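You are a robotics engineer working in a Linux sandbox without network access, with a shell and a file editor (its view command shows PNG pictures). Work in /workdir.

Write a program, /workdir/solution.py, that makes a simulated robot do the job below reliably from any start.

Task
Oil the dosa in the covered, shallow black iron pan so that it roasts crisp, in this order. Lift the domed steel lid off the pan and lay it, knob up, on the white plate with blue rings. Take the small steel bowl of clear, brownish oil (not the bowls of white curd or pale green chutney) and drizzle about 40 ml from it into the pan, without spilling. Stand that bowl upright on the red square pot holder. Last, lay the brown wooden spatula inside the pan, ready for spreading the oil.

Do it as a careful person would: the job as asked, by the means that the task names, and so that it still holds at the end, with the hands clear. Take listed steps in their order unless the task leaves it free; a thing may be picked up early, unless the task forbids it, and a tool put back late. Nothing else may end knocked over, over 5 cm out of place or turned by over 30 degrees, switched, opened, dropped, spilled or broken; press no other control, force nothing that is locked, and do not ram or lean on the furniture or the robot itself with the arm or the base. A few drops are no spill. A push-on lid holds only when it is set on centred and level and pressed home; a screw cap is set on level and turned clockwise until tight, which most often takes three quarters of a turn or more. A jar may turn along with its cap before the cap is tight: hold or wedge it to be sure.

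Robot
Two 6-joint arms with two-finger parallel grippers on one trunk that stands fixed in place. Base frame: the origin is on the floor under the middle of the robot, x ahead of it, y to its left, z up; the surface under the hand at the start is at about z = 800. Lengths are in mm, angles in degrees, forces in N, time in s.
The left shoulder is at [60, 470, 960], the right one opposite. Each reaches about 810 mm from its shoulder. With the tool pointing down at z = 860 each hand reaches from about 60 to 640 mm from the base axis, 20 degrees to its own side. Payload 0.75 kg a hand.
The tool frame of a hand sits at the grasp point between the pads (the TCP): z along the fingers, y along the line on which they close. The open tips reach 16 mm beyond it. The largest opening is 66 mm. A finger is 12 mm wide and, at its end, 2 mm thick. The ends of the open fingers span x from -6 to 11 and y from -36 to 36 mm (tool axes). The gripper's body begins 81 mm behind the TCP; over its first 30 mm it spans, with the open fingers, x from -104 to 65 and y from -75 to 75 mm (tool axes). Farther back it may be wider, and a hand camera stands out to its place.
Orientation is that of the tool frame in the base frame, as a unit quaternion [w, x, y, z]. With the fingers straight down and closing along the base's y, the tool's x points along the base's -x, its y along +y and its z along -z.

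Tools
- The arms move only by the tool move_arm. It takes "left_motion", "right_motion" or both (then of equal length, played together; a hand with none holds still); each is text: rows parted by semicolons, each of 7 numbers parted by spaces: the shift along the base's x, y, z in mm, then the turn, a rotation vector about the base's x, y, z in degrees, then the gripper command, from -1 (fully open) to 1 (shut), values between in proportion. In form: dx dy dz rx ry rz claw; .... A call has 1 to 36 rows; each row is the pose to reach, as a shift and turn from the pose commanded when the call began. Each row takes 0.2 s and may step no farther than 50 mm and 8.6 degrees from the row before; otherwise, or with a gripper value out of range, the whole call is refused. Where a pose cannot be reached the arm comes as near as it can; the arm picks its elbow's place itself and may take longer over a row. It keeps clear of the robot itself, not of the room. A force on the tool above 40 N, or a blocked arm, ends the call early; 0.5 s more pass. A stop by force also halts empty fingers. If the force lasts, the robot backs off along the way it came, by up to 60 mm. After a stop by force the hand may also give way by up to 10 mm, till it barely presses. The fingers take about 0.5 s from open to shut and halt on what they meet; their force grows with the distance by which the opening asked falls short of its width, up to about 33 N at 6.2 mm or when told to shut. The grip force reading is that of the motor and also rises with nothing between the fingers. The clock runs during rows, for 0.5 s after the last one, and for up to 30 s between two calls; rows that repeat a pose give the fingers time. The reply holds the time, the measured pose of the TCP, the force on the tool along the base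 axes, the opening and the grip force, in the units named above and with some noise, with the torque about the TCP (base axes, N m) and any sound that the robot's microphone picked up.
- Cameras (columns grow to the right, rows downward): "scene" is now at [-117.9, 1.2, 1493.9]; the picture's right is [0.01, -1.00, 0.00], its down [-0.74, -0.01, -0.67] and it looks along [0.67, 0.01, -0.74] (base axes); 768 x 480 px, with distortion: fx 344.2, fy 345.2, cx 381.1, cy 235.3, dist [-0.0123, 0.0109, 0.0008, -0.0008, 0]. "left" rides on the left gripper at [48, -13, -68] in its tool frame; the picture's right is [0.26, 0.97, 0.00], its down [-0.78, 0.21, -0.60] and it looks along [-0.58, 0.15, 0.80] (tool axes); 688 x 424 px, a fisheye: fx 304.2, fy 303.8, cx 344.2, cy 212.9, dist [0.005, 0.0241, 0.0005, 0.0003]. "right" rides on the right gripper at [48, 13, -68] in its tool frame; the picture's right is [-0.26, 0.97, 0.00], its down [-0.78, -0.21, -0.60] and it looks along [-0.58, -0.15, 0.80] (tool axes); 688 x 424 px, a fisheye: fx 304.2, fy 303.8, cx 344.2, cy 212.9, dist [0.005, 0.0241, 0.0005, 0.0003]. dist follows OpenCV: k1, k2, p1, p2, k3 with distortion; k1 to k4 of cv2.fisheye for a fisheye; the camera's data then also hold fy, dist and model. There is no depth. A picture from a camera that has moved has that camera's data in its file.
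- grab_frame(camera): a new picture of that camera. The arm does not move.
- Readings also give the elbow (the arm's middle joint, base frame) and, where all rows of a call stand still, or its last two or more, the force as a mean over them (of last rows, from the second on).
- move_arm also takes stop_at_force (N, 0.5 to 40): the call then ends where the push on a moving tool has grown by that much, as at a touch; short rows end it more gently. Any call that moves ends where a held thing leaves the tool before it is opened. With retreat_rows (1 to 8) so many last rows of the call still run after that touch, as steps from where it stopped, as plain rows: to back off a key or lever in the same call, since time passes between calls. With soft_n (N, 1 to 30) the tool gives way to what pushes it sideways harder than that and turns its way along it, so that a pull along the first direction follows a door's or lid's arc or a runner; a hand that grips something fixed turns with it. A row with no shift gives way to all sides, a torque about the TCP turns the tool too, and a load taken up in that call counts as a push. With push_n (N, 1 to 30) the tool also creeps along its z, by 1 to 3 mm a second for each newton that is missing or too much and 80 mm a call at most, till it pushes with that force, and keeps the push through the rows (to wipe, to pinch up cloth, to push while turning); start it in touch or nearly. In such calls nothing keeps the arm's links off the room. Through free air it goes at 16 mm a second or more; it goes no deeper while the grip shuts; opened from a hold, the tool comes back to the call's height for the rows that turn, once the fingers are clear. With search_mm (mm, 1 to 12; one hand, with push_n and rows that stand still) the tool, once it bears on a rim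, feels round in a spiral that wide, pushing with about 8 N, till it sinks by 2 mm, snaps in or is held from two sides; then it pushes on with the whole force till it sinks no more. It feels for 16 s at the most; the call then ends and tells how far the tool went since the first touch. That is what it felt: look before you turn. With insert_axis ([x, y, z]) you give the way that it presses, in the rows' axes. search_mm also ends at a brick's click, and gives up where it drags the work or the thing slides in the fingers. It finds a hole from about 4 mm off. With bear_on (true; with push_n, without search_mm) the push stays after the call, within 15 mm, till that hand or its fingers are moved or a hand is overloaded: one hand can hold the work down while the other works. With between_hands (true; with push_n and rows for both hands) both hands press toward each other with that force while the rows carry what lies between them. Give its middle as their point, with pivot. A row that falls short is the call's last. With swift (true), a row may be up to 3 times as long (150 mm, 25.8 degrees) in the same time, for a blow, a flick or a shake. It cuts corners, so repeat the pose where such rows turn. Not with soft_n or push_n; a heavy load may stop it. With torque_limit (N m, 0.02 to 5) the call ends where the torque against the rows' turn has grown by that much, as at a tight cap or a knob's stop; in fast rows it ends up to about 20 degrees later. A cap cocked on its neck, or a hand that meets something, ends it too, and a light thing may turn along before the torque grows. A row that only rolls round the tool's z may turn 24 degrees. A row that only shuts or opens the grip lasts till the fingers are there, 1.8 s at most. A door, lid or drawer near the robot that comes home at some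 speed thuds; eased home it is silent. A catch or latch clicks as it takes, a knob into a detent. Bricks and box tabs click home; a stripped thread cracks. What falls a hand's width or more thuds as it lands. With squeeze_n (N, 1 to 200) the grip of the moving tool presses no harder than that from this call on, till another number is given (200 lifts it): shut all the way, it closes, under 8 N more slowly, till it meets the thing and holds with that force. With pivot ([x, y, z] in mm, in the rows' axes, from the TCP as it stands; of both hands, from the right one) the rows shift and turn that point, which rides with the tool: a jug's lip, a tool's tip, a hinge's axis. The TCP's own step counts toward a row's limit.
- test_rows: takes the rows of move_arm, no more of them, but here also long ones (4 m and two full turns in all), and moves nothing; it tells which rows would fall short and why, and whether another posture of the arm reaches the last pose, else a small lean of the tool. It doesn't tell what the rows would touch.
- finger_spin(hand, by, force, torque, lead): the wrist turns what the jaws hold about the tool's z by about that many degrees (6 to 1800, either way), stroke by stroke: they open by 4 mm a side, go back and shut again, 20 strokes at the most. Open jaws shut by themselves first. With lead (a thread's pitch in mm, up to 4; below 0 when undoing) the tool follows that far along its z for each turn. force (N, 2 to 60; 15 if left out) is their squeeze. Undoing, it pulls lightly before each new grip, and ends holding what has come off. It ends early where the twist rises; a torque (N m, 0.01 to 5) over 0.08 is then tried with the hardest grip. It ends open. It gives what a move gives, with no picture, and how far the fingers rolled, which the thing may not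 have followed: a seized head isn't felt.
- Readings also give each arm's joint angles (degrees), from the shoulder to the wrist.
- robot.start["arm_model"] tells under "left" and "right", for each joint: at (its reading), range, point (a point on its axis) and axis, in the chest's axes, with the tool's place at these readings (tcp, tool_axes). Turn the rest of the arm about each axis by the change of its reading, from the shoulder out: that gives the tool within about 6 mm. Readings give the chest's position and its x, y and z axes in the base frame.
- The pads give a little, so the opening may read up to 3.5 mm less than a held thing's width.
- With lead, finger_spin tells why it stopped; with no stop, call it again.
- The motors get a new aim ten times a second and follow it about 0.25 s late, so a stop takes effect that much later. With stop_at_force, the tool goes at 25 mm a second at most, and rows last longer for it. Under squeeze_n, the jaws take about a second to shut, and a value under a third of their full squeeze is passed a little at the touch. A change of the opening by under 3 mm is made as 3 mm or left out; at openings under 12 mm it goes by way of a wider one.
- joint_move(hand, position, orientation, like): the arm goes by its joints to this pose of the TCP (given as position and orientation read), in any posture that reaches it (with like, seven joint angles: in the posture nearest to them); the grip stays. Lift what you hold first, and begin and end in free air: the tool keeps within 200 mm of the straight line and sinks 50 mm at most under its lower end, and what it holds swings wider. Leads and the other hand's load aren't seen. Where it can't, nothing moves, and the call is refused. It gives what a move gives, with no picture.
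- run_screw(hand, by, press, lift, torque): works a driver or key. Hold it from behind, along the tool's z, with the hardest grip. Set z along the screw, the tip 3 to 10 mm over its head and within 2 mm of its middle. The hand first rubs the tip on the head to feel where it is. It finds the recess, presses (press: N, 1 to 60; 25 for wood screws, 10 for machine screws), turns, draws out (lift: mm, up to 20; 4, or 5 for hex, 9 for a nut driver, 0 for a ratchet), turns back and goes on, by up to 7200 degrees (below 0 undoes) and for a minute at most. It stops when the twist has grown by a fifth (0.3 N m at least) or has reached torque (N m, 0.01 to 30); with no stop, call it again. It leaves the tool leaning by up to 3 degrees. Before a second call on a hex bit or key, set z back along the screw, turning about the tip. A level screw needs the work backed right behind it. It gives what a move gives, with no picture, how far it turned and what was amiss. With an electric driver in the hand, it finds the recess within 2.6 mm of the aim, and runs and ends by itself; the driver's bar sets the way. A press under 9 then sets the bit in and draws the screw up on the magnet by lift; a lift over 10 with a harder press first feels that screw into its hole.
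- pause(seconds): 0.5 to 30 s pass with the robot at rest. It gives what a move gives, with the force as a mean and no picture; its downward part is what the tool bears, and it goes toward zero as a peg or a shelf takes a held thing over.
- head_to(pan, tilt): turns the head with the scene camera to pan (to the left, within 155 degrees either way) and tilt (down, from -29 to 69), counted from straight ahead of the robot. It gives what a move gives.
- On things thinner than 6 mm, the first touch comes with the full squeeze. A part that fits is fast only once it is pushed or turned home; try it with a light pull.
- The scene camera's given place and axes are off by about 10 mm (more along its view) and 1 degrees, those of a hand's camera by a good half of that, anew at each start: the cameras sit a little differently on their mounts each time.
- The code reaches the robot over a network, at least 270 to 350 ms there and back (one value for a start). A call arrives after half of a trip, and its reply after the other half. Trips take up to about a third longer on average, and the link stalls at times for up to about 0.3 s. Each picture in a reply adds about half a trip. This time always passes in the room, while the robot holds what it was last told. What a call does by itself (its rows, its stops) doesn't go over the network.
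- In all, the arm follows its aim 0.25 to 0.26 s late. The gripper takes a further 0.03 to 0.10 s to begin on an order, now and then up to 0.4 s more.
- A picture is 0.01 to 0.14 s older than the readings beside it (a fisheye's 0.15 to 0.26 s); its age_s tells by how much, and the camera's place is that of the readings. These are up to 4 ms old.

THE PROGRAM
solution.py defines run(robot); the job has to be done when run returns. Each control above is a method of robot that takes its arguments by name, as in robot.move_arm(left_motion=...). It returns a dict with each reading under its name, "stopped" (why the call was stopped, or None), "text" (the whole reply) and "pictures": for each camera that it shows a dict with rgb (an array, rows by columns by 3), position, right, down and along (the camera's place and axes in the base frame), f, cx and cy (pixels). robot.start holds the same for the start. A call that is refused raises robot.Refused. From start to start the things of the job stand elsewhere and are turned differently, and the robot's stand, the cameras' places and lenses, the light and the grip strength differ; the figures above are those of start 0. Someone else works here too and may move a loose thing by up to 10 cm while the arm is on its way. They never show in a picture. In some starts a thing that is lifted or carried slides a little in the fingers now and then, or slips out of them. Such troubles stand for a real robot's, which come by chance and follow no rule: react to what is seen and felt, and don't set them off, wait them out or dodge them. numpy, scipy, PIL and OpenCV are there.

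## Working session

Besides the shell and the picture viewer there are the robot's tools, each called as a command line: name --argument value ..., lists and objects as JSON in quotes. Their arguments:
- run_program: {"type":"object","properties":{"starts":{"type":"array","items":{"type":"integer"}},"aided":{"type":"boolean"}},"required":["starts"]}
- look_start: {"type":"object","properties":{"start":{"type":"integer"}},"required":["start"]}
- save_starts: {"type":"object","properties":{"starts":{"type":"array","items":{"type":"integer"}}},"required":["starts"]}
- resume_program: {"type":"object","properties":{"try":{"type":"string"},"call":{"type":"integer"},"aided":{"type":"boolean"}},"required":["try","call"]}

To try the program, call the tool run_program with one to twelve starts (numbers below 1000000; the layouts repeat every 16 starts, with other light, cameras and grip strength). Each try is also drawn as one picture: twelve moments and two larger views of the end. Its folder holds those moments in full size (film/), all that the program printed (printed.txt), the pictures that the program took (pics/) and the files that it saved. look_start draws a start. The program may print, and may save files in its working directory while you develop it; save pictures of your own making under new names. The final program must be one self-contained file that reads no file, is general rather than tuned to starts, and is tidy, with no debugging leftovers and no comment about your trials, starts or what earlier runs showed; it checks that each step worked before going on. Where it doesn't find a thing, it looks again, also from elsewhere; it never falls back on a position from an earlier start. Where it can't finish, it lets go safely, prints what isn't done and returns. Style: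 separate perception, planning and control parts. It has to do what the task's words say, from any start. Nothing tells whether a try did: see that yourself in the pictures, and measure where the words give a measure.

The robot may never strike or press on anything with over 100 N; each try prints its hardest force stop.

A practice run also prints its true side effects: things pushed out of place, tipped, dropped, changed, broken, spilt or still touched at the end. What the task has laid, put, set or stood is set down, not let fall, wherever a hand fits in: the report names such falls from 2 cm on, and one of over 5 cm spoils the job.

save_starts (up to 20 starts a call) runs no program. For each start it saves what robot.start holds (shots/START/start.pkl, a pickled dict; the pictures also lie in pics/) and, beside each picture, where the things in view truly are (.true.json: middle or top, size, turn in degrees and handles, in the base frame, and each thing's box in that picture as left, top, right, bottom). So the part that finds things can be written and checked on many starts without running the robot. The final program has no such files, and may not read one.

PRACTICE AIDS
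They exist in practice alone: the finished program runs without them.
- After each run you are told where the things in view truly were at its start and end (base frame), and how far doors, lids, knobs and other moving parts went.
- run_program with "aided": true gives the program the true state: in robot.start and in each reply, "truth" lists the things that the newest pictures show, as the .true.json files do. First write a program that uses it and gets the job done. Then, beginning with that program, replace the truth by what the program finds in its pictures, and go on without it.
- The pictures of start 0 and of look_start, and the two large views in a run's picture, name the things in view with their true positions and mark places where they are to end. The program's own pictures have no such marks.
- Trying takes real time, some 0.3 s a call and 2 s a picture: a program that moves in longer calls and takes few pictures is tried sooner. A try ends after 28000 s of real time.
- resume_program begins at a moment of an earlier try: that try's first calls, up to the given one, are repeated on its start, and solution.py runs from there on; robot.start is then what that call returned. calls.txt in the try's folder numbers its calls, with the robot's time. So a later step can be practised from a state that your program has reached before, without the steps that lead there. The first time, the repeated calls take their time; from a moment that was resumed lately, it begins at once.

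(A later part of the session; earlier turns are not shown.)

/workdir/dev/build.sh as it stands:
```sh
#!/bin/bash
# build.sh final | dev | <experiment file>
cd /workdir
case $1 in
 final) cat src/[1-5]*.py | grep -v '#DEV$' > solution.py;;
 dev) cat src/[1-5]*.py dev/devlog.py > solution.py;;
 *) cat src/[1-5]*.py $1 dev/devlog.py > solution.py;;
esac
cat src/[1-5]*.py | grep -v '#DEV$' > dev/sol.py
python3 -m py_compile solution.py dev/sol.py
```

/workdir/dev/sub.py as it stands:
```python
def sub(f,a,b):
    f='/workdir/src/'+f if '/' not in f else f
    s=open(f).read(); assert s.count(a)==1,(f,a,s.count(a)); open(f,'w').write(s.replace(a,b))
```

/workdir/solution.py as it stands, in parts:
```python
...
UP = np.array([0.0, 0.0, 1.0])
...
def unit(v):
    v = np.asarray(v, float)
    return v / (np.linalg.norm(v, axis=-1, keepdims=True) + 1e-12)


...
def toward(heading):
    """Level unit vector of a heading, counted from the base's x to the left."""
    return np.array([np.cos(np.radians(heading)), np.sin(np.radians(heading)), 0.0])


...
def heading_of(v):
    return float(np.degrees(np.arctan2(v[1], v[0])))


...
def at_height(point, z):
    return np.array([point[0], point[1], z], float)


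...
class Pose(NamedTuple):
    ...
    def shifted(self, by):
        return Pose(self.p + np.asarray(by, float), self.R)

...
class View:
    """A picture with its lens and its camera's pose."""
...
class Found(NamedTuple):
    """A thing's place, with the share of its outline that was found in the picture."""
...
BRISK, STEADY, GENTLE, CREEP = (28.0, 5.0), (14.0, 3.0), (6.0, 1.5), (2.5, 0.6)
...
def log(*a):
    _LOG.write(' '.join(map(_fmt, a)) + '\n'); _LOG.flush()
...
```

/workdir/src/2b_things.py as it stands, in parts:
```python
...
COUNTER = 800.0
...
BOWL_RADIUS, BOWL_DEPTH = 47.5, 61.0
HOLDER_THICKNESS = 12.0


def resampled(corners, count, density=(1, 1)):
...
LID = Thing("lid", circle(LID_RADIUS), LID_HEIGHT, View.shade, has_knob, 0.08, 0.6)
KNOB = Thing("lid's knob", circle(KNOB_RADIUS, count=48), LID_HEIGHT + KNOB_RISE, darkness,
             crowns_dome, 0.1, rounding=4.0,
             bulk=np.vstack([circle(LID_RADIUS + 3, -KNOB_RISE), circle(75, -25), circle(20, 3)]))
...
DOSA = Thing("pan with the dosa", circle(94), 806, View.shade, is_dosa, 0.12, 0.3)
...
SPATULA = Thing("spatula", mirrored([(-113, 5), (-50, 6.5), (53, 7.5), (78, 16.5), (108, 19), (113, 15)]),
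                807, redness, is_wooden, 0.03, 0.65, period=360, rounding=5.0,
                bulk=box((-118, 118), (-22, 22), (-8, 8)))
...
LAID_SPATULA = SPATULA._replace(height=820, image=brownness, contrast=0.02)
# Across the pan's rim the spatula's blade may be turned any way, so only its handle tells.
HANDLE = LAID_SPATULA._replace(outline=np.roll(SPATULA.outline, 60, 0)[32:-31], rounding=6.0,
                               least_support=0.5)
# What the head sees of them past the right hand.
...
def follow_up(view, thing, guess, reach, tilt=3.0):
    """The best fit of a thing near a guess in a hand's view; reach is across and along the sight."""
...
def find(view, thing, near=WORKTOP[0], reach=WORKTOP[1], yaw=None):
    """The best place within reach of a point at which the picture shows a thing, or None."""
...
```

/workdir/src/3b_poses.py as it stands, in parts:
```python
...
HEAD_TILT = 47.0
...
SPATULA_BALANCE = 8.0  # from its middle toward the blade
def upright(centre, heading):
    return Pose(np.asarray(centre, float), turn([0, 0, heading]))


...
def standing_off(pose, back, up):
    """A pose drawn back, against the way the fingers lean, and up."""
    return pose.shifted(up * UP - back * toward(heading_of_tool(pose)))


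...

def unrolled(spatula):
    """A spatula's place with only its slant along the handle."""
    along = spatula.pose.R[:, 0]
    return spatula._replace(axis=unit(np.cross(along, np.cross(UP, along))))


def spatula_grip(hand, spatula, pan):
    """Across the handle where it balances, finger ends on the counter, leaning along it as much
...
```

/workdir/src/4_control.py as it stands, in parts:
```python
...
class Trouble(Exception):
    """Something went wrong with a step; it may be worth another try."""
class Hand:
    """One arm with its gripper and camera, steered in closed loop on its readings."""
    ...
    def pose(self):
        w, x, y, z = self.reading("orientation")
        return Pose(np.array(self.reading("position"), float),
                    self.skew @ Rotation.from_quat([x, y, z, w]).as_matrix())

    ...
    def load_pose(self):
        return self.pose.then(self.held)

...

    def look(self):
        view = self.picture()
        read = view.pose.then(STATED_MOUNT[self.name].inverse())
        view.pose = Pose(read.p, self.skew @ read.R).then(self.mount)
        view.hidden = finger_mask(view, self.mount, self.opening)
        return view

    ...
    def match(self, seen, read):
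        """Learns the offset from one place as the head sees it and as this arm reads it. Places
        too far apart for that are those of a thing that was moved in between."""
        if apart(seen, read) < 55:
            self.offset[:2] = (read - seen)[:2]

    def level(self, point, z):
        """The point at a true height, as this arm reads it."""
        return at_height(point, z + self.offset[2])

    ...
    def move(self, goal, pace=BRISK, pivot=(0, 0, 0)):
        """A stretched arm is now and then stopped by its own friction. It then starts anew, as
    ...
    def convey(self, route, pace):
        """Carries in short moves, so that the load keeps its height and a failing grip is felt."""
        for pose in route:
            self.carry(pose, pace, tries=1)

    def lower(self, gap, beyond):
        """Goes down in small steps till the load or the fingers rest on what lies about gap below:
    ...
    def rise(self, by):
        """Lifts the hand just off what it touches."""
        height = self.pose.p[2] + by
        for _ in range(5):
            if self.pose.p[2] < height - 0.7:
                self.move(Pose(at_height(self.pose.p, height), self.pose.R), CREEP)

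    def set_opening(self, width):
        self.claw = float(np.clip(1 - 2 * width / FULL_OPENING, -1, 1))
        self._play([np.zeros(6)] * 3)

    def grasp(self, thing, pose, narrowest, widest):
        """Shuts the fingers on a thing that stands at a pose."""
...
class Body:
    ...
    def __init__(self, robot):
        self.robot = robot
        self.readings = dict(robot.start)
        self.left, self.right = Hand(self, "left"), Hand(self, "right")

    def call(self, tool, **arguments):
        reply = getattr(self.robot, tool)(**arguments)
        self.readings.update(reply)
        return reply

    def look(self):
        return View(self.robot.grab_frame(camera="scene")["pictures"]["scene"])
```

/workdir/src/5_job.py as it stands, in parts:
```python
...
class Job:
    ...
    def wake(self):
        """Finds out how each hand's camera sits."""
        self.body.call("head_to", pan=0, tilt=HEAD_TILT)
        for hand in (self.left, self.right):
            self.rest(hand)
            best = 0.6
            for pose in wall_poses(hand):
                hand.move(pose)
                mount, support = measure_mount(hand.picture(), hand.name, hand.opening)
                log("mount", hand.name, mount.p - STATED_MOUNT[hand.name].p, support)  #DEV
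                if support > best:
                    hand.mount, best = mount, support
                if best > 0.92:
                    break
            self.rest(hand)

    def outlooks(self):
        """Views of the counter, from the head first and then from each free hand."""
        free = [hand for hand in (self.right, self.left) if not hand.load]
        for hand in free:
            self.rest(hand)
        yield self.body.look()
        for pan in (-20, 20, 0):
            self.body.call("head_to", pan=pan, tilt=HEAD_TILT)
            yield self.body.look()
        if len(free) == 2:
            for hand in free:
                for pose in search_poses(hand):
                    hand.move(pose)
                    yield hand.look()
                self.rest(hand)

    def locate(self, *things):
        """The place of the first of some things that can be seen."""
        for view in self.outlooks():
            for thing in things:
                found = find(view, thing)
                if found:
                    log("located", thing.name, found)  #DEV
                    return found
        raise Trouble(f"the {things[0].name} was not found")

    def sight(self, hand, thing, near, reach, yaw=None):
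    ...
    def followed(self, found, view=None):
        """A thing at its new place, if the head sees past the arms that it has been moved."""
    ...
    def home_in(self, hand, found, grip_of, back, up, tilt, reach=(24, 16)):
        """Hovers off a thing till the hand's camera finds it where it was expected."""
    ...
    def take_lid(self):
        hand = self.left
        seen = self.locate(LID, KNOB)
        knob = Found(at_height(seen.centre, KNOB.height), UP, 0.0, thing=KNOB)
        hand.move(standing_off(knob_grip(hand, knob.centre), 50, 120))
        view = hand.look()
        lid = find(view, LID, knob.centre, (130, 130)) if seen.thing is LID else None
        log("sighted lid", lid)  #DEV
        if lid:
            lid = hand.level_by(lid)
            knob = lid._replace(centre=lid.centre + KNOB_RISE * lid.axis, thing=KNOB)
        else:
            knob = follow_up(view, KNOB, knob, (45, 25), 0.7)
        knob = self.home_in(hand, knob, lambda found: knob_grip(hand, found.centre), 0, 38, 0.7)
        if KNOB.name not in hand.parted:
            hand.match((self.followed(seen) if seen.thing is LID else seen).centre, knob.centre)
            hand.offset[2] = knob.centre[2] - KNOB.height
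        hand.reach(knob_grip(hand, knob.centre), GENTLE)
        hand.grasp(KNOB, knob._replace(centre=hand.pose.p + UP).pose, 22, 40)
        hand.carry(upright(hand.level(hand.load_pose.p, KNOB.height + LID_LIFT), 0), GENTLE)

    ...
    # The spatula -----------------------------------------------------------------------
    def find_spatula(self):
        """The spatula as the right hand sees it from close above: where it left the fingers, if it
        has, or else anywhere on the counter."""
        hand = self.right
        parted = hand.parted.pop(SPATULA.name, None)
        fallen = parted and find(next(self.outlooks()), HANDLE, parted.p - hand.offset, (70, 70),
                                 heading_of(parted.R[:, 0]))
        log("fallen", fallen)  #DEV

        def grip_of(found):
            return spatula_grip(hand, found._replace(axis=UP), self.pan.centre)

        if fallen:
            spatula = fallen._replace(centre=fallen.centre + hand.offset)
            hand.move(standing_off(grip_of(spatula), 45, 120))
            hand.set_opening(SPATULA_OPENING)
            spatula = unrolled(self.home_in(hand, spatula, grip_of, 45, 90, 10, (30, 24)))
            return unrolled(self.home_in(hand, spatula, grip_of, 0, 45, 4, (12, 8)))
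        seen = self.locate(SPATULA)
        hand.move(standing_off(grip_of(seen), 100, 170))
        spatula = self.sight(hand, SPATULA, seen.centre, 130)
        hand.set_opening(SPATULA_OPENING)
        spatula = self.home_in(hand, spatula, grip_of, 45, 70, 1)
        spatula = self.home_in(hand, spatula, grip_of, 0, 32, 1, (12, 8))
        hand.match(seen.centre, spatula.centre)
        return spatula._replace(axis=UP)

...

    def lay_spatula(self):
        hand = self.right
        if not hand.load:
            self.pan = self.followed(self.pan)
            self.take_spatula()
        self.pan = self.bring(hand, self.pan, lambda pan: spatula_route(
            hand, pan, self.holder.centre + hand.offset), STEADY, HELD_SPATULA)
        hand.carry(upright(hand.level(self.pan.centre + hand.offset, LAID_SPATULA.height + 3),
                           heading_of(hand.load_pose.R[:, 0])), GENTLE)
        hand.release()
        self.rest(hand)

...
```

View /tmp/m.png

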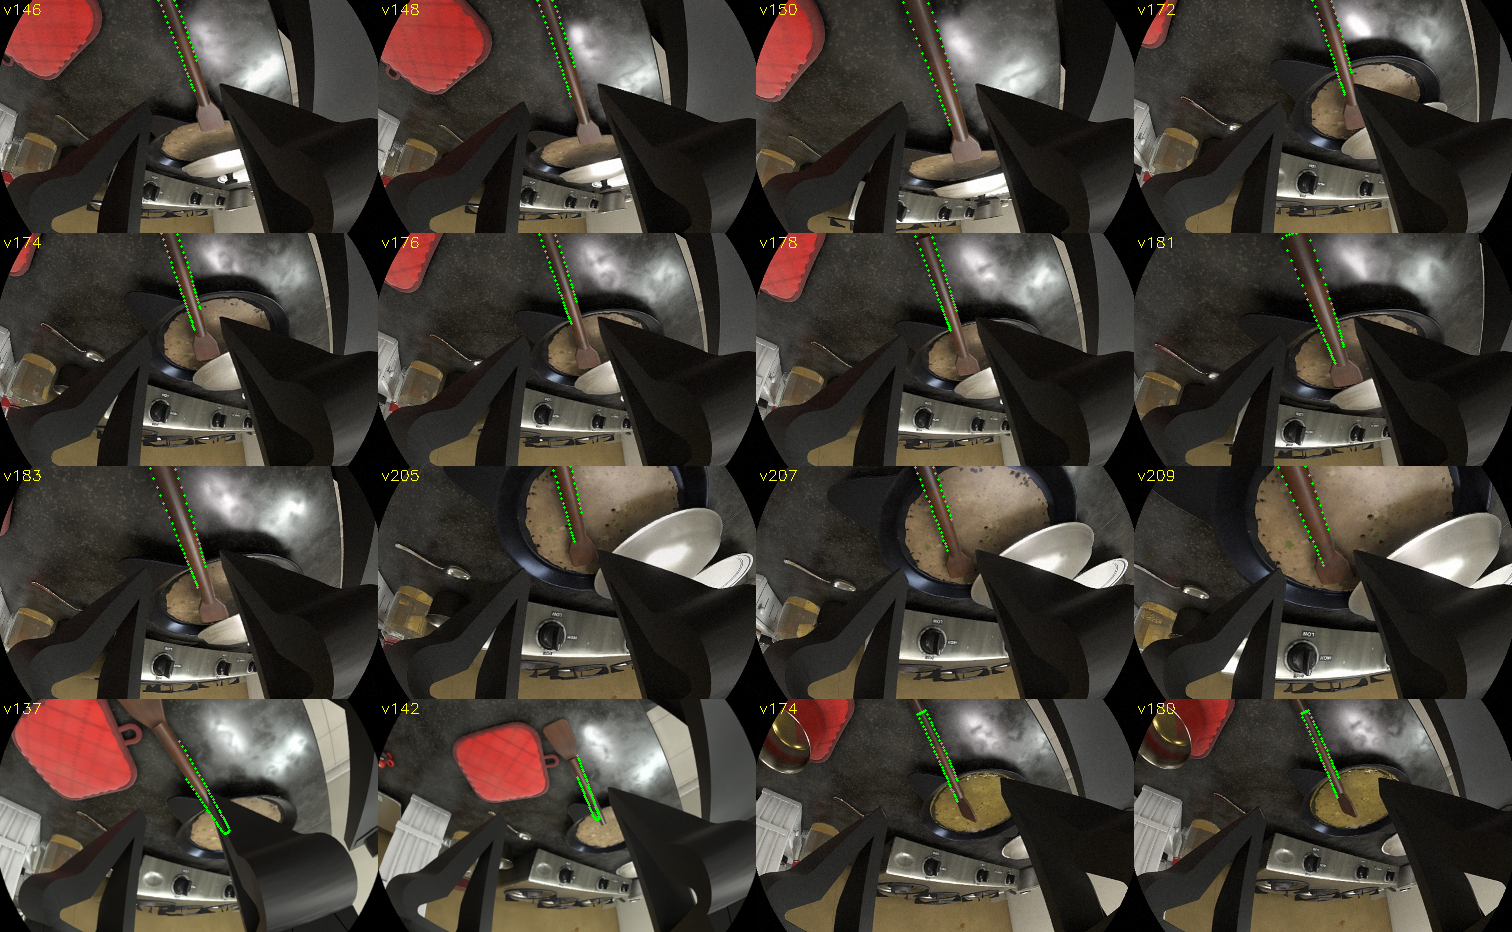

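```bash
cd /workdir && cat > /tmp/p2.py <<'E'
import sys; sys.path.insert(0,'dev')
from sub import sub
sub('3b_poses.py','''def unrolled(spatula):
    """A spatula's place with only its slant along the handle."""
    along = spatula.pose.R[:, 0]
    return spatula._replace(axis=unit(np.cross(along, np.cross(UP, along))))
''','''def ground_under(points, pan):
    """The height of the counter, the dosa, or the pan's wall and handles."""
    dx, dy, _ = (points - pan).T
    inside = np.hypot(dx, dy) < np.interp(np.abs(dx), [8, 38], [175, 126])
    return np.where(inside, np.interp(np.hypot(dx, dy), [96, 122], [DOSA.height, PAN_RIM]), COUNTER)


def at_rest(spatula, pan, eye):
    """How a spatula that an eye sees near the pan must lie: with its balance point lowest."""
    along, slopes = np.arange(-113.0, 114, 2), np.arange(-0.3, 0.3, 0.005)
    for _ in range(2):
        ground = ground_under(spatula.centre + np.outer(along, toward(spatula.yaw)), pan)
        heights = np.max(ground + 7 - np.outer(slopes, along - SPATULA_BALANCE), 1)
        sight = spatula.centre - eye
        spatula = spatula._replace(centre=eye + sight * (heights.min() - eye[2]) / sight[2],
                                   axis=unit(UP - slopes[np.argmin(heights)] * toward(spatula.yaw)))
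    return spatula
''')
sub('2b_things.py','''HOLDER_THICKNESS = 12.0
''','''HOLDER_THICKNESS = 12.0
PAN_RIM = 826.0
''')
sub('2b_things.py','''rounding=6.0,
                               least_support=0.5)''','''rounding=6.0,
                               least_support=0.45)''')
sub('4_control.py','''        self.left, self.right = Hand(self, "left"), Hand(self, "right")
''','''        self.left, self.right = Hand(self, "left"), Hand(self, "right")
        self.head_pan = None
''')
sub('4_control.py','''    def look(self):
        return View(self.robot''','''    def look(self, pan=0):
        if pan != self.head_pan:
            self.call("head_to", pan=pan, tilt=HEAD_TILT)
            self.head_pan = pan
        return View(self.robot''')
sub('5_job.py','''        self.body.call("head_to", pan=0, tilt=HEAD_TILT)
        for hand in (self.left''','''        for hand in (self.left''')
sub('5_job.py','''        yield self.body.look()
        for pan in (-20, 20, 0):
            self.body.call("head_to", pan=pan, tilt=HEAD_TILT)
            yield self.body.look()
''','''        for pan in (0, -20, 20):
            yield self.body.look(pan)
''')
sub('5_job.py','''    def locate(self, *things):
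        """The place of the first of some things that can be seen."""
        for view in self.outlooks():
            for thing in things:
                found = find(view, thing)
                if found:
                    log("located", thing.name, found)  #DEV
                    return found
        raise Trouble(f"the {things[0].name} was not found")
''','''    def locate(self, thing):
        for view in self.outlooks():
            found = find(view, thing)
            if found:
                log("located", thing.name, found)  #DEV
                return found
        raise Trouble(f"the {thing.name} was not found")

    def dropped(self, hand, *looks):
        """A thing, by the first of its looks that fits, near where it left a hand's fingers."""
        parted = hand.parted.get(looks[0].name)
        for view in islice(self.outlooks(), 3 if parted else 0):
            for thing in looks:
                found = find(view, thing, parted.p - hand.offset, (70, 70), heading_of(parted.R[:, 0]))
                if found:
                    log("dropped", thing.name, found)  #DEV
                    return found._replace(thing=looks[-1])
        return None
''')
sub('5_job.py','''        seen = self.locate(LID, KNOB)
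''','''        seen = self.dropped(hand, KNOB) or self.locate(LID)
''')
sub('5_job.py','''            hand.match((self.followed(seen) if seen.thing is LID else seen).centre, knob.centre)
''','''            hand.match(self.followed(seen).centre, knob.centre)
''')
sub('5_job.py','''        knob = Found(at_height(seen.centre, KNOB.height), UP, 0.0, thing=KNOB)
''','''        knob = Found(hand.level(seen.centre + hand.offset, KNOB.height), UP, 0.0, thing=KNOB)
''')
import re
s=open('src/5_job.py').read()
a=s.index('    def find_spatula(self):'); b=s.index('    def lay_spatula(self):')
s=s[:a]+'''    def over_spatula(self, spatula):
        return spatula_grip(self.right, spatula._replace(axis=UP), self.pan.centre)

    def close_on_spatula(self, seen):
        """The spatula on the counter as the right hand sees it from close above."""
        hand = self.right
        hand.move(standing_off(self.over_spatula(seen), 100, 170))
        spatula = self.sight(hand, SPATULA, seen.centre, 130)
        hand.set_opening(SPATULA_OPENING)
        spatula = self.home_in(hand, spatula, self.over_spatula, 45, 70, 1)
        spatula = self.home_in(hand, spatula, self.over_spatula, 0, 32, 1, (12, 8))
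        hand.match(seen.centre, spatula.centre)
        return spatula._replace(axis=UP)

    def close_on_handle(self, seen):
        """The same for a spatula that may lie aslant. Its handle only tells where it lies sideways."""
        hand = self.right
        spatula = at_rest(seen, self.pan.centre, self.body.eye)
        spatula = spatula._replace(centre=spatula.centre + hand.offset)
        hand.move(standing_off(self.over_spatula(spatula), 45, 130))
        hand.set_opening(SPATULA_OPENING)
        for back, up, reach in ((30, 80, 28), (0, 45, 12)):
            hand.reach(standing_off(self.over_spatula(spatula), back, up), STEADY, within=4, tries=2)
            fit = follow_up(hand.look(), HANDLE, spatula, (reach, 10), 2)
            log("handle", spatula, fit)  #DEV
            if fit.support < HANDLE.least_support:
                raise Trouble("the spatula is not where it was seen")
            aside = toward(fit.yaw + 90)
            spatula = spatula._replace(centre=spatula.centre + aside * ((fit.centre - spatula.centre) @ aside),
                                       yaw=fit.yaw)
        return spatula

    def take_spatula(self):
        """The fingers feel for the ground under it, which tells its height best."""
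        hand = self.right
        fallen = self.dropped(hand, SPATULA, LAID_SPATULA, HANDLE)
        spatula = self.close_on_handle(fallen) if fallen else self.close_on_spatula(self.locate(SPATULA))
        grip = spatula_grip(hand, spatula, self.pan.centre)
        hand.reach(standing_off(grip, 0, 14), GENTLE)
        if hand.lower(hand.pose.p[2] - grip.p[2], 6 if fallen else 16):
            hand.rise(2.0)
            spatula = spatula._replace(centre=spatula.centre + (hand.pose.p - grip.p) * UP)
        across = hand.pose.R[:, 1]
        hand.grasp(SPATULA, spatula.pose.shifted(across * ((hand.pose.p - spatula.centre) @ across)), 6, 26)
        lifted = upright(hand.level(hand.load_pose.p, SPATULA.height + 42), spatula.yaw)
        hand.convey([lifted] * 2, GENTLE)

'''+s[b:]
open('src/5_job.py','w').write(s)
sub('4_control.py','''        self.head_pan = None
''','''        self.head_pan = None
        self.eye = np.array(robot.start["pictures"]["scene"]["position"], float)
''')
E
python3 /tmp/p2.py; dev/build.sh dev/e23.py; grep -n "unrolled\|FALLEN" solution.py
```

```text
(no output)
```

```bash
cd /workdir && dev/build.sh dev
```

```text
(no output)
```

run_program --starts '[48,51,55,56,58,59]' --aided true

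```text
start 48: the program ran to its end; ended at 484 s after 235 calls; force stops 6, the hardest at 40 N; side effects: none; picture: runs/024_start48/film.png
truly, at the start (base frame, mm): steel pan lid middle [450.0, 50.0, 852.0], turned -90.0 degrees; dinner plate middle [430.0, 370.0, 812.0], turned -90.0 degrees; steel oil bowl middle [738.0, -116.0, 831.0], turned -90.0 degrees; iron dosa pan middle [450.0, 50.0, 813.0], turned -90.0 degrees; pot holder middle [478.0, -285.0, 806.0], turned 89.0 degrees; wooden spatula middle [303.0, -297.0, 807.0], turned -121.0 degrees; right burner knob middle [638.0, 76.0, 881.0], turned to 0.0 degrees (shut 0.0, open 170.0); middle burner knob middle [638.0, 307.0, 881.0], turned to 0.0 degrees (shut 0.0, open 170.0); oil spoon middle [615.0, -150.0, 807.0], turned 82.0 degrees
truly, at the end (base frame, mm): steel pan lid middle [434.0, 374.0, 851.0], turned -91.0 degrees; dinner plate middle [430.0, 373.0, 812.0], turned -89.0 degrees; steel oil bowl middle [496.0, -282.0, 841.0], turned -71.0 degrees; iron dosa pan middle [450.0, 50.0, 813.0], turned -90.0 degrees; pot holder middle [480.0, -286.0, 806.0], turned 89.0 degrees; wooden spatula middle [455.0, 53.0, 823.0], turned -126.0 degrees; iron turner middle [310.0, 541.0, 804.0], turned -90.0 degrees; dish cloth middle [353.0, -653.0, 801.0], its own corners [[274.0, -568.0, 801.0], [269.0, -727.0, 801.0], [428.0, -734.0, 801.0], [433.0, -575.0, 801.0]], 100% lying open; left burner knob middle [638.0, 533.0, 881.0], turned to 0.0 degrees (shut 0.0, open 170.0); middle burner knob middle [638.0, 307.0, 881.0], turned to 0.0 degrees (shut 0.0, open 170.0)
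truly, parts that move: right burner knob turns from 0 (shut) to 170 (open) degrees: 0 at the start, 0 to 0 on the way, 0 at the end; middle burner knob turns from 0 (shut) to 170 (open) degrees: 0 at the start, 0 to 0 on the way, 0 at the end; left burner knob turns from 0 (shut) to 170 (open) degrees: 0 at the start, 0 to 0 on the way, 0 at the end; left pot cupboard door turns from 0 (shut) to 108 (open) degrees: 0 at the start, 0 to 0 on the way, 0 at the end; top right drawers drawer slides from 0 (shut) to 475 (open) mm: 0 at the start, 0 to 0 on the way, 0 at the end; right pot cupboard door turns from 0 (shut) to 108 (open) degrees: 0 at the start, 0 to 0 on the way, 0 at the end; second right drawers drawer slides from 0 (shut) to 475 (open) mm: 0 at the start, 0 to 0 on the way, 0 at the end
Done, with about 40 ml of oil in the pan.

start 51: the program ran to its end; ended at 365 s after 171 calls; force stops 0; side effects: none; picture: runs/024_start51/film.png
truly, at the start (base frame, mm): steel pan lid middle [400.0, 0.0, 852.0], turned -90.0 degrees; dinner plate middle [380.0, 320.0, 812.0], turned -90.0 degrees; steel oil bowl middle [688.0, -166.0, 831.0], turned -90.0 degrees; iron dosa pan middle [400.0, 0.0, 813.0], turned -90.0 degrees; pot holder middle [429.0, -301.0, 806.0], turned -88.0 degrees; wooden spatula middle [266.0, -354.0, 807.0], turned -74.0 degrees; right burner knob middle [588.0, 26.0, 881.0], turned to 0.0 degrees (shut 0.0, open 170.0); oil spoon middle [565.0, -200.0, 807.0], turned 82.0 degrees; middle burner knob middle [588.0, 257.0, 881.0], turned to 0.0 degrees (shut 0.0, open 170.0); lid middle [722.0, -263.0, 940.0], turned -72.0 degrees; oil jar middle [722.0, -263.0, 874.0], turned -72.0 degrees; iron turner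 middle [260.0, 491.0, 804.0], turned -90.0 degrees
truly, at the end (base frame, mm): steel pan lid middle [380.0, 307.0, 851.0], turned -91.0 degrees; dinner plate middle [380.0, 320.0, 812.0], turned -90.0 degrees; steel oil bowl middle [422.0, -293.0, 841.0], turned -79.0 degrees; iron dosa pan middle [400.0, 0.0, 813.0], turned -90.0 degrees; pot holder middle [431.0, -301.0, 806.0], turned -88.0 degrees; wooden spatula middle [401.0, 3.0, 823.0], turned -129.0 degrees; iron turner middle [260.0, 491.0, 804.0], turned -90.0 degrees; left burner knob middle [588.0, 483.0, 881.0], turned to 0.0 degrees (shut 0.0, open 170.0); lid middle [690.0, -395.0, 1079.0], turned 180.0 degrees; paprika jar middle [690.0, -395.0, 1045.0], turned 180.0 degrees; dish cloth middle [303.0, -703.0, 801.0], its own corners [[224.0, -618.0, 801.0], [219.0, -777.0, 801.0], [378.0, -784.0, 801.0], [383.0, -625.0, 801.0]], 100% lying open; lid middle [685.0, -395.0, 957.0], turned 180.0 degrees; middle burner knob middle [588.0, 257.0, 881.0], turned to 0.0 degrees (shut 0.0, open 170.0); cinnamon jar middle [685.0, -395.0, 923.0], turned 180.0 degrees
truly, parts that move: right burner knob turns from 0 (shut) to 170 (open) degrees: 0 at the start, 0 to 0 on the way, 0 at the end; middle burner knob turns from 0 (shut) to 170 (open) degrees: 0 at the start, 0 to 0 on the way, 0 at the end; left burner knob turns from 0 (shut) to 170 (open) degrees: 0 at the start, 0 to 0 on the way, 0 at the end; top right drawers drawer slides from 0 (shut) to 475 (open) mm: 0 at the start, 0 to 0 on the way, 0 at the end; second right drawers drawer slides from 0 (shut) to 475 (open) mm: 0 at the start, 0 to 0 on the way, 0 at the end
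Done, with about 40 ml of oil in the pan.

start 55: the program ran to its end; ended at 416 s after 189 calls; force stops 0; side effects: none; picture: runs/024_start55/film.png
truly, at the start (base frame, mm): steel pan lid middle [400.0, 0.0, 852.0], turned -90.0 degrees; dinner plate middle [380.0, 320.0, 812.0], turned -90.0 degrees; steel oil bowl middle [688.0, -166.0, 831.0], turned -90.0 degrees; iron dosa pan middle [400.0, 0.0, 813.0], turned -90.0 degrees; pot holder middle [449.0, -381.0, 806.0], turned 6.0 degrees; wooden spatula middle [271.0, -416.0, 807.0], turned 103.0 degrees; oil spoon middle [565.0, -200.0, 807.0], turned 82.0 degrees; right burner knob middle [588.0, 25.0, 881.0], turned to 0.0 degrees (shut 0.0, open 170.0); paprika jar middle [690.0, -395.0, 1045.0], turned 180.0 degrees; lid middle [685.0, -395.0, 957.0], turned 180.0 degrees; lid middle [721.0, -263.0, 940.0], turned -72.0 degrees; cinnamon jar middle [685.0, -395.0, 923.0], turned 180.0 degrees; middle burner knob middle [588.0, 257.0, 881.0], turned to 0.0 degrees (shut 0.0, open 170.0); oil jar middle [721.0, -263.0, 874.0], turned -72.0 degrees
truly, at the end (base frame, mm): steel pan lid middle [377.0, 320.0, 851.0], turned -90.0 degrees; dinner plate middle [380.0, 320.0, 812.0], turned -90.0 degrees; steel oil bowl middle [453.0, -392.0, 841.0], turned -91.0 degrees; iron dosa pan middle [400.0, 0.0, 813.0], turned -90.0 degrees; pot holder middle [450.0, -381.0, 806.0], turned 6.0 degrees; wooden spatula middle [405.0, 0.0, 823.0], turned 51.0 degrees; iron turner middle [260.0, 491.0, 804.0], turned -90.0 degrees; left burner knob middle [588.0, 483.0, 881.0], turned to 0.0 degrees (shut 0.0, open 170.0); lid middle [690.0, -395.0, 1079.0], turned 180.0 degrees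; paprika jar middle [690.0, -395.0, 1045.0], turned 180.0 degrees; lid middle [685.0, -395.0, 957.0], turned 180.0 degrees; dish cloth middle [303.0, -703.0, 801.0], its own corners [[224.0, -618.0, 801.0], [219.0, -777.0, 801.0], [378.0, -785.0, 801.0], [383.0, -625.0, 801.0]], 100% lying open; middle burner knob middle [588.0, 257.0, 881.0], turned to 0.0 degrees (shut 0.0, open 170.0); cinnamon jar middle [685.0, -395.0, 923.0], turned 180.0 degrees
truly, parts that move: right burner knob turns from 0 (shut) to 170 (open) degrees: 0 at the start, 0 to 0 on the way, 0 at the end; middle burner knob turns from 0 (shut) to 170 (open) degrees: 0 at the start, 0 to 0 on the way, 0 at the end; left burner knob turns from 0 (shut) to 170 (open) degrees: 0 at the start, 0 to 0 on the way, 0 at the end; top right drawers drawer slides from 0 (shut) to 475 (open) mm: 0 at the start, 0 to 0 on the way, 0 at the end; second right drawers drawer slides from 0 (shut) to 475 (open) mm: 0 at the start, 0 to 0 on the way, 0 at the end
Trouble: the spatula is not where it was seen.
Done, with about 39 ml of oil in the pan.

start 56: the program ran to its end; ended at 438 s after 197 calls; force stops 0; side effects: none; picture: runs/024_start56/film.png
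truly, at the start (base frame, mm): steel pan lid middle [400.0, 0.0, 852.0], turned -90.0 degrees; dinner plate middle [380.0, 320.0, 812.0], turned -90.0 degrees; steel oil bowl middle [688.0, -166.0, 831.0], turned -90.0 degrees; iron dosa pan middle [400.0, 0.0, 813.0], turned -90.0 degrees; pot holder middle [444.0, -374.0, 806.0], turned 85.0 degrees; wooden spatula middle [272.0, -348.0, 807.0], turned 64.0 degrees; oil spoon middle [565.0, -200.0, 807.0], turned 82.0 degrees; right burner knob middle [588.0, 25.0, 881.0], turned to 0.0 degrees (shut 0.0, open 170.0); lid middle [721.0, -263.0, 940.0], turned -72.0 degrees; middle burner knob middle [588.0, 257.0, 881.0], turned to 0.0 degrees (shut 0.0, open 170.0); oil jar middle [721.0, -263.0, 874.0], turned -72.0 degrees; black pepper jar middle [780.0, -395.0, 1045.0], turned 180.0 degrees; turmeric jar middle [765.0, -395.0, 923.0], turned 180.0 degrees; lid middle [786.0, -313.0, 913.0], turned -90.0 degrees
truly, at the end (base frame, mm): steel pan lid middle [369.0, 316.0, 851.0], turned -91.0 degrees; dinner plate middle [380.0, 320.0, 812.0], turned -90.0 degrees; steel oil bowl middle [453.0, -369.0, 841.0], turned -90.0 degrees; iron dosa pan middle [400.0, 0.0, 813.0], turned -90.0 degrees; pot holder middle [446.0, -374.0, 806.0], turned 85.0 degrees; wooden spatula middle [400.0, 0.0, 822.0], turned 52.0 degrees; iron turner middle [260.0, 491.0, 804.0], turned -90.0 degrees; left burner knob middle [588.0, 483.0, 881.0], turned to 0.0 degrees (shut 0.0, open 170.0); lid middle [690.0, -395.0, 1079.0], turned 180.0 degrees; paprika jar middle [690.0, -395.0, 1045.0], turned 180.0 degrees; dish cloth middle [303.0, -703.0, 801.0], its own corners [[224.0, -618.0, 801.0], [219.0, -777.0, 801.0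], [378.0, -785.0, 801.0], [383.0, -625.0, 801.0]], 100% lying open; lid middle [685.0, -395.0, 957.0], turned 180.0 degrees; middle burner knob middle [588.0, 257.0, 881.0], turned to 0.0 degrees (shut 0.0, open 170.0); cinnamon jar middle [685.0, -395.0, 923.0], turned 180.0 degrees
truly, parts that move: right burner knob turns from 0 (shut) to 170 (open) degrees: 0 at the start, 0 to 0 on the way, 0 at the end; middle burner knob turns from 0 (shut) to 170 (open) degrees: 0 at the start, 0 to 0 on the way, 0 at the end; left burner knob turns from 0 (shut) to 170 (open) degrees: 0 at the start, 0 to 0 on the way, 0 at the end; top right drawers drawer slides from 0 (shut) to 475 (open) mm: 0 at the start, 0 to 0 on the way, 0 at the end; right pot cupboard door turns from 0 (shut) to 108 (open) degrees: 0 at the start, 0 to 0 on the way, 0 at the end; second right drawers drawer slides from 0 (shut) to 475 (open) mm: 0 at the start, 0 to 0 on the way, 0 at the end
Trouble: the spatula is not where it was seen.
Done, with about 39 ml of oil in the pan.

start 58: the program ran to its end; ended at 378 s after 173 calls; force stops 0; side effects: none; picture: runs/024_start58/film.png
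truly, at the start (base frame, mm): steel pan lid middle [400.0, 0.0, 852.0], turned -90.0 degrees; dinner plate middle [450.0, 438.0, 812.0], turned -90.0 degrees; steel oil bowl middle [688.0, -166.0, 831.0], turned -90.0 degrees; iron dosa pan middle [400.0, 0.0, 813.0], turned -90.0 degrees; pot holder middle [402.0, -418.0, 806.0], turned -157.0 degrees; wooden spatula middle [244.0, -430.0, 807.0], turned -84.0 degrees; oil spoon middle [565.0, -200.0, 807.0], turned 82.0 degrees; lid middle [722.0, -263.0, 940.0], turned -72.0 degrees; oil jar middle [722.0, -263.0, 874.0], turned -72.0 degrees; right burner knob middle [588.0, 26.0, 881.0], turned to 0.0 degrees (shut 0.0, open 170.0); black pepper jar middle [780.0, -395.0, 1045.0], turned 180.0 degrees; turmeric jar middle [765.0, -395.0, 923.0], turned 180.0 degrees; lid middle [780.0, -395.0, 1079.0], turned -180.0 degrees; lid middle [786.0, -312.0, 913.0], turned -90.0 degrees; spice rack middle [778.0, -393.0, 951.0], turned -90.0 degrees; middle burner knob middle [588.0, 257.0, 881.0], turned to 0.0 degrees (shut 0.0, open 170.0)
truly, at the end (base frame, mm): steel pan lid middle [449.0, 433.0, 851.0], turned -90.0 degrees; dinner plate middle [450.0, 438.0, 812.0], turned -90.0 degrees; steel oil bowl middle [411.0, -414.0, 841.0], turned -100.0 degrees; iron dosa pan middle [400.0, 0.0, 813.0], turned -90.0 degrees; pot holder middle [404.0, -417.0, 806.0], turned -157.0 degrees; wooden spatula middle [407.0, 3.0, 822.0], turned -131.0 degrees; iron turner middle [260.0, 491.0, 804.0], turned -90.0 degrees; left burner knob middle [588.0, 483.0, 881.0], turned to 0.0 degrees (shut 0.0, open 170.0); lid middle [690.0, -395.0, 1079.0], turned 180.0 degrees; paprika jar middle [690.0, -395.0, 1045.0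], turned 180.0 degrees; lid middle [685.0, -395.0, 957.0], turned 180.0 degrees; dish cloth middle [303.0, -703.0, 801.0], its own corners [[224.0, -618.0, 801.0], [219.0, -777.0, 801.0], [378.0, -784.0, 801.0], [383.0, -625.0, 801.0]], 100% lying open; middle burner knob middle [588.0, 257.0, 881.0], turned to 0.0 degrees (shut 0.0, open 170.0); cinnamon jar middle [685.0, -395.0, 923.0], turned 180.0 degrees
truly, parts that move: right burner knob turns from 0 (shut) to 170 (open) degrees: 0 at the start, 0 to 0 on the way, 0 at the end; middle burner knob turns from 0 (shut) to 170 (open) degrees: 0 at the start, 0 to 0 on the way, 0 at the end; left burner knob turns from 0 (shut) to 170 (open) degrees: 0 at the start, 0 to 0 on the way, 0 at the end; top right drawers drawer slides from 0 (shut) to 475 (open) mm: 0 at the start, 0 to 0 on the way, 0 at the end; second right drawers drawer slides from 0 (shut) to 475 (open) mm: 0 at the start, 0 to 0 on the way, 0 at the end
Done, with about 41 ml of oil in the pan.

start 59: the program ran to its end; ended at 510 s after 247 calls; force stops 0; side effects: none; picture: runs/024_start59/film.png
truly, at the start (base frame, mm): steel pan lid middle [400.0, 50.0, 852.0], turned -90.0 degrees; dinner plate middle [450.0, 410.0, 812.0], turned 88.0 degrees; steel oil bowl middle [688.0, -116.0, 831.0], turned -90.0 degrees; iron dosa pan middle [400.0, 50.0, 813.0], turned -90.0 degrees; pot holder middle [417.0, -275.0, 806.0], turned -117.0 degrees; wooden spatula middle [235.0, -301.0, 807.0], turned -103.0 degrees; oil spoon middle [565.0, -150.0, 807.0], turned 82.0 degrees; right burner knob middle [588.0, 76.0, 881.0], turned to 0.0 degrees (shut 0.0, open 170.0); lid middle [722.0, -213.0, 940.0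], turned -72.0 degrees; middle burner knob middle [588.0, 307.0, 881.0], turned to 0.0 degrees (shut 0.0, open 170.0); oil jar middle [722.0, -213.0, 874.0], turned -72.0 degrees
truly, at the end (base frame, mm): steel pan lid middle [450.0, 413.0, 851.0], turned -90.0 degrees; dinner plate middle [450.0, 410.0, 812.0], turned 88.0 degrees; steel oil bowl middle [411.0, -264.0, 841.0], turned -67.0 degrees; iron dosa pan middle [400.0, 50.0, 813.0], turned -90.0 degrees; pot holder middle [420.0, -275.0, 806.0], turned -117.0 degrees; wooden spatula middle [397.0, 50.0, 822.0], turned -125.0 degrees; iron turner middle [260.0, 541.0, 804.0], turned -90.0 degrees; left burner knob middle [588.0, 533.0, 881.0], turned to 0.0 degrees (shut 0.0, open 170.0); dish cloth middle [303.0, -653.0, 801.0], its own corners [[224.0, -568.0, 801.0], [219.0, -727.0, 801.0], [378.0, -734.0, 801.0], [383.0, -575.0, 801.0]], 100% lying open; lid middle [690.0, -345.0, 1079.0], turned 180.0 degrees; middle burner knob middle [588.0, 307.0, 881.0], turned to 0.0 degrees (shut 0.0, open 170.0); paprika jar middle [690.0, -345.0, 1045.0], turned 180.0 degrees; lid middle [685.0, -345.0, 957.0], turned 180.0 degrees; tongs middle [565.0, -595.0, 815.0], turned -90.0 degrees
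truly, parts that move: right burner knob turns from 0 (shut) to 170 (open) degrees: 0 at the start, 0 to 0 on the way, 0 at the end; middle burner knob turns from 0 (shut) to 170 (open) degrees: 0 at the start, 0 to 0 on the way, 0 at the end; left burner knob turns from 0 (shut) to 170 (open) degrees: 0 at the start, 0 to 0 on the way, 0 at the end; top right drawers drawer slides from 0 (shut) to 475 (open) mm: 0 at the start, 0 to 0 on the way, 0 at the end; right pot cupboard door turns from 0 (shut) to 108 (open) degrees: 0 at the start, 0 to 0 on the way, 0 at the end; second right drawers drawer slides from 0 (shut) to 475 (open) mm: 0 at the start, 0 to 0 on the way, 0 at the end
Trouble: the oil bowl is slipping.
Trouble: the oil bowl slipped out of the fingers.
Done, with about 41 ml of oil in the pan.
```

```bash
cd /workdir; for s in 48 51 55 56 58 59; do echo "== $s"; grep -h "gauge\|POUR\|TROUBLE\|MOVED\|lies" runs/024_start$s/log.txt | sed 's/<\[[^]]*\] tilt/</; s/yaw 0>//' | cut -c1-150; done
```

```text
== 48
lies lid's knob < [-0. -0.] sup 0.85  0.56
MOVED 53 steel oil bowl [738.0, -116.0, 831.0] [731.0, -117.0, 831.0] -90.0 -102.0
MOVED 96 steel oil bowl [692.0, -105.0, 831.0] [685.0, -106.0, 831.0] -88.0 -98.0
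MOVED 113 oil spoon [619.0, -151.0, 809.0] [610.0, -151.0, 807.0] 85.0 85.0
gauge < [-4.6 -9.4] sup 0.88  off [ 5.3 -4.9 -1.3] read [0.1 0. ] depth 27.4 [ 0.5 -0.2] 0.04
gauge < [ 0.2 -0.2] sup 0.81  off [ 2.4 -2.7 -1.7] read [-0.3 -0.1] depth 22.61 [ 1.1 -0.3] 0.05
gauge < [-1.  -2.8] sup 0.82  off [ 1.8 -2.6 -0.5] read [-0.1 -0.1] depth 25.54 [ 1.  -0.3] 0.05
POUR asked 31.4 reached 31.7 31.7 poured 16.85 bias -0.15
gauge < [-1.1 -2.6] sup 0.80  off [ 2.3 -2.9  0.1] read [-0.2  0.1] depth 29.48 [ 1.1 -0.3] 0.04
POUR asked 35.55 reached 35.38 35.38 poured 39.52 bias -0.05
lies oil bowl < [ 0.1 -0.1] sup 0.82  4.16
lies spatula < [-0. -0.] sup 0.83 yaw 232> 4.97
== 51
lies lid's knob < [-0.  0.] sup 0.83  16.23
MOVED 52 steel oil bowl [688.0, -166.0, 831.0] [680.0, -167.0, 831.0] -90.0 -102.0
gauge < [-2.3 -5.7] sup 0.81  off [11.2 -8.4  7. ] read [-0.4 -0.2] depth 21.47 [-0.3 -0.1] 0.05
gauge < [-0.1  0.1] sup 0.90  off [10.1 -8.8  7.5] read [ 0.3 -0.1] depth 21.5 [-0. -0.] 0.05
gauge < [-0.5 -0.2] sup 0.91  off [10.  -8.7  7.4] read [-0.  -0.1] depth 24.12 [-0.1 -0. ] 0.04
POUR asked 30.27 reached 30.34 30.34 poured 15.1 bias -0.23
gauge < [-0.5  0.1] sup 0.90  off [10.  -8.5  7.7] read [-0.3  0.1] depth 28.37 [-0.3 -0.1] 0.04
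POUR asked 34.61 reached 34.51 34.51 poured 39.51 bias -0.22
lies oil bowl < [-0.   0.1] sup 0.83  9.11
lies spatula < [-0.1 -0.1] sup 0.90 yaw 229> 3.38
== 55
lies lid's knob < [-0. -0.] sup 0.81  6.4
MOVED 59 steel oil bowl [688.0, -166.0, 831.0] [681.0, -166.0, 831.0] -90.0 -98.0
gauge < [-1.1 -1.4] sup 0.84  off [ 2.4 -5.1 10.1] read [-0.4 -0.1] depth 20.88 [-0.5 -0.1] 0.06
gauge < [ 0.  -1.3] sup 0.78  off [ 3.5 -4.8 10.7] read [-0.1  0.3] depth 23.29 [-0.1 -0. ] 0.05
POUR asked 29.63 reached 29.42 29.42 poured 13.85 bias -0.18
gauge < [-1.  -2.2] sup 0.82  off [ 3.2 -4.6 11.2] read [-0.1  0. ] depth 27.64 [-0.2 -0. ] 0.05
POUR asked 33.97 reached 33.83 33.83 poured 38.89 bias -0.23
lies oil bowl < [-0.1 -0. ] sup 0.90  1.8
TROUBLE the spatula is not where it was seen
lies spatula < [-0.1 -0.1] sup 0.91 yaw 51> 5.8
== 56
lies lid's knob < [-0.  0.] sup 0.83  15.31
MOVED 52 steel oil bowl [688.0, -166.0, 831.0] [681.0, -167.0, 831.0] -90.0 -99.0
gauge < [-3.5 -1.1] sup 0.75  off [ 0.3 -6.1 12.5] read [-0.1 -0.4] depth 20.51 [-2.1 -0.4] 0.06
gauge < [-2.7 -0.9] sup 0.81  off [ 1.1 -6.4 12.7] read [-0.  -0.1] depth 22.2 [-1.7 -0.3] 0.05
POUR asked 29.25 reached 29.62 29.62 poured 9.71 bias -1.53
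gauge < [-2.9 -1. ] sup 0.80  off [ 1.3 -5.8 13.4] read [-0.3  0.3] depth 26.37 [-2.2 -0.4] 0.05
POUR asked 33.42 reached 33.74 33.74 poured 33.66 bias -1.37
gauge < [-2.8 -1.5] sup 0.80  off [ 1.1 -5.6 13. ] read [-0.2  0. ] depth 27.31 [-2.2 -0.4] 0.05
POUR asked 34.81 reached 34.95 34.95 poured 39.11 bias -1.66
lies oil bowl < [-0.1 -0. ] sup 0.84  9.22
MOVED 150 wooden spatula [272.0, -348.0, 807.0] [282.0, -406.0, 807.0] 64.0 60.0
TROUBLE the spatula is not where it was seen
lies spatula < [-0.1 -0.1] sup 0.84 yaw 54> 0.82
== 58
lies lid's knob < [0. 0.] sup 0.86  9.3
MOVED 54 steel oil bowl [688.0, -166.0, 831.0] [680.0, -168.0, 831.0] -90.0 -104.0
gauge < [ 0.1 -0.4] sup 0.88  off [-1.7 -4.3 13.3] read [ 0.1 -0.1] depth 21.01 [0.1 0. ] 0.05
gauge < [-0.3 -0.5] sup 0.88  off [-0.7 -4.8 13.1] read [-0. -0.] depth 23.91 [0.3 0. ] 0.04
POUR asked 29.77 reached 30.01 30.01 poured 16.69 bias -0.12
gauge < [-0.4 -0.9] sup 0.88  off [-0.5 -4.3 13.5] read [-0.2  0.1] depth 28.12 [0. 0.] 0.04
POUR asked 34.03 reached 34.03 34.03 poured 40.87 bias 0.03
lies oil bowl < [0.  0.1] sup 0.89  11.75
lies spatula < [-0. -0.] sup 0.80 yaw 227> 4.94
== 59
lies lid's knob < [-0. -0.] sup 0.85  5.6
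MOVED 55 steel oil bowl [688.0, -116.0, 831.0] [679.0, -117.0, 831.0] -90.0 -101.0
TROUBLE the oil bowl is slipping
MOVED 89 steel oil bowl [696.0, -109.0, 831.0] [689.0, -111.0, 831.0] -84.0 -99.0
TROUBLE the oil bowl slipped out of the fingers
gauge < [-1.4 -4.8] sup 0.78  off [-2.3  5.3  2.7] read [0.4 0.1] depth 21.34 [ 0.1 -0. ] 0.05
gauge < [-0.   0.1] sup 0.79  off [-0.4  3.7  1.8] read [ 0.  -0.3] depth 21.19 [0.6 0. ] 0.05
gauge < [-1.  -2.5] sup 0.79  off [-0.6  3.3  3.1] read [-0.2  0.3] depth 23.69 [ 0.7 -0. ] 0.05
POUR asked 29.95 reached 30.05 30.05 poured 14.35 bias -0.4
gauge < [-1.6 -2.7] sup 0.79  off [-1.1  3.5  3.9] read [-0.5  0.3] depth 28.39 [-0.1  0. ] 0.04
POUR asked 34.48 reached 34.63 34.63 poured 41.39 bias -0.32
lies oil bowl < [-0.1  0.1] sup 0.85  7.65
lies spatula < [-0.  0.] sup 0.85 yaw 235> 4.33
```

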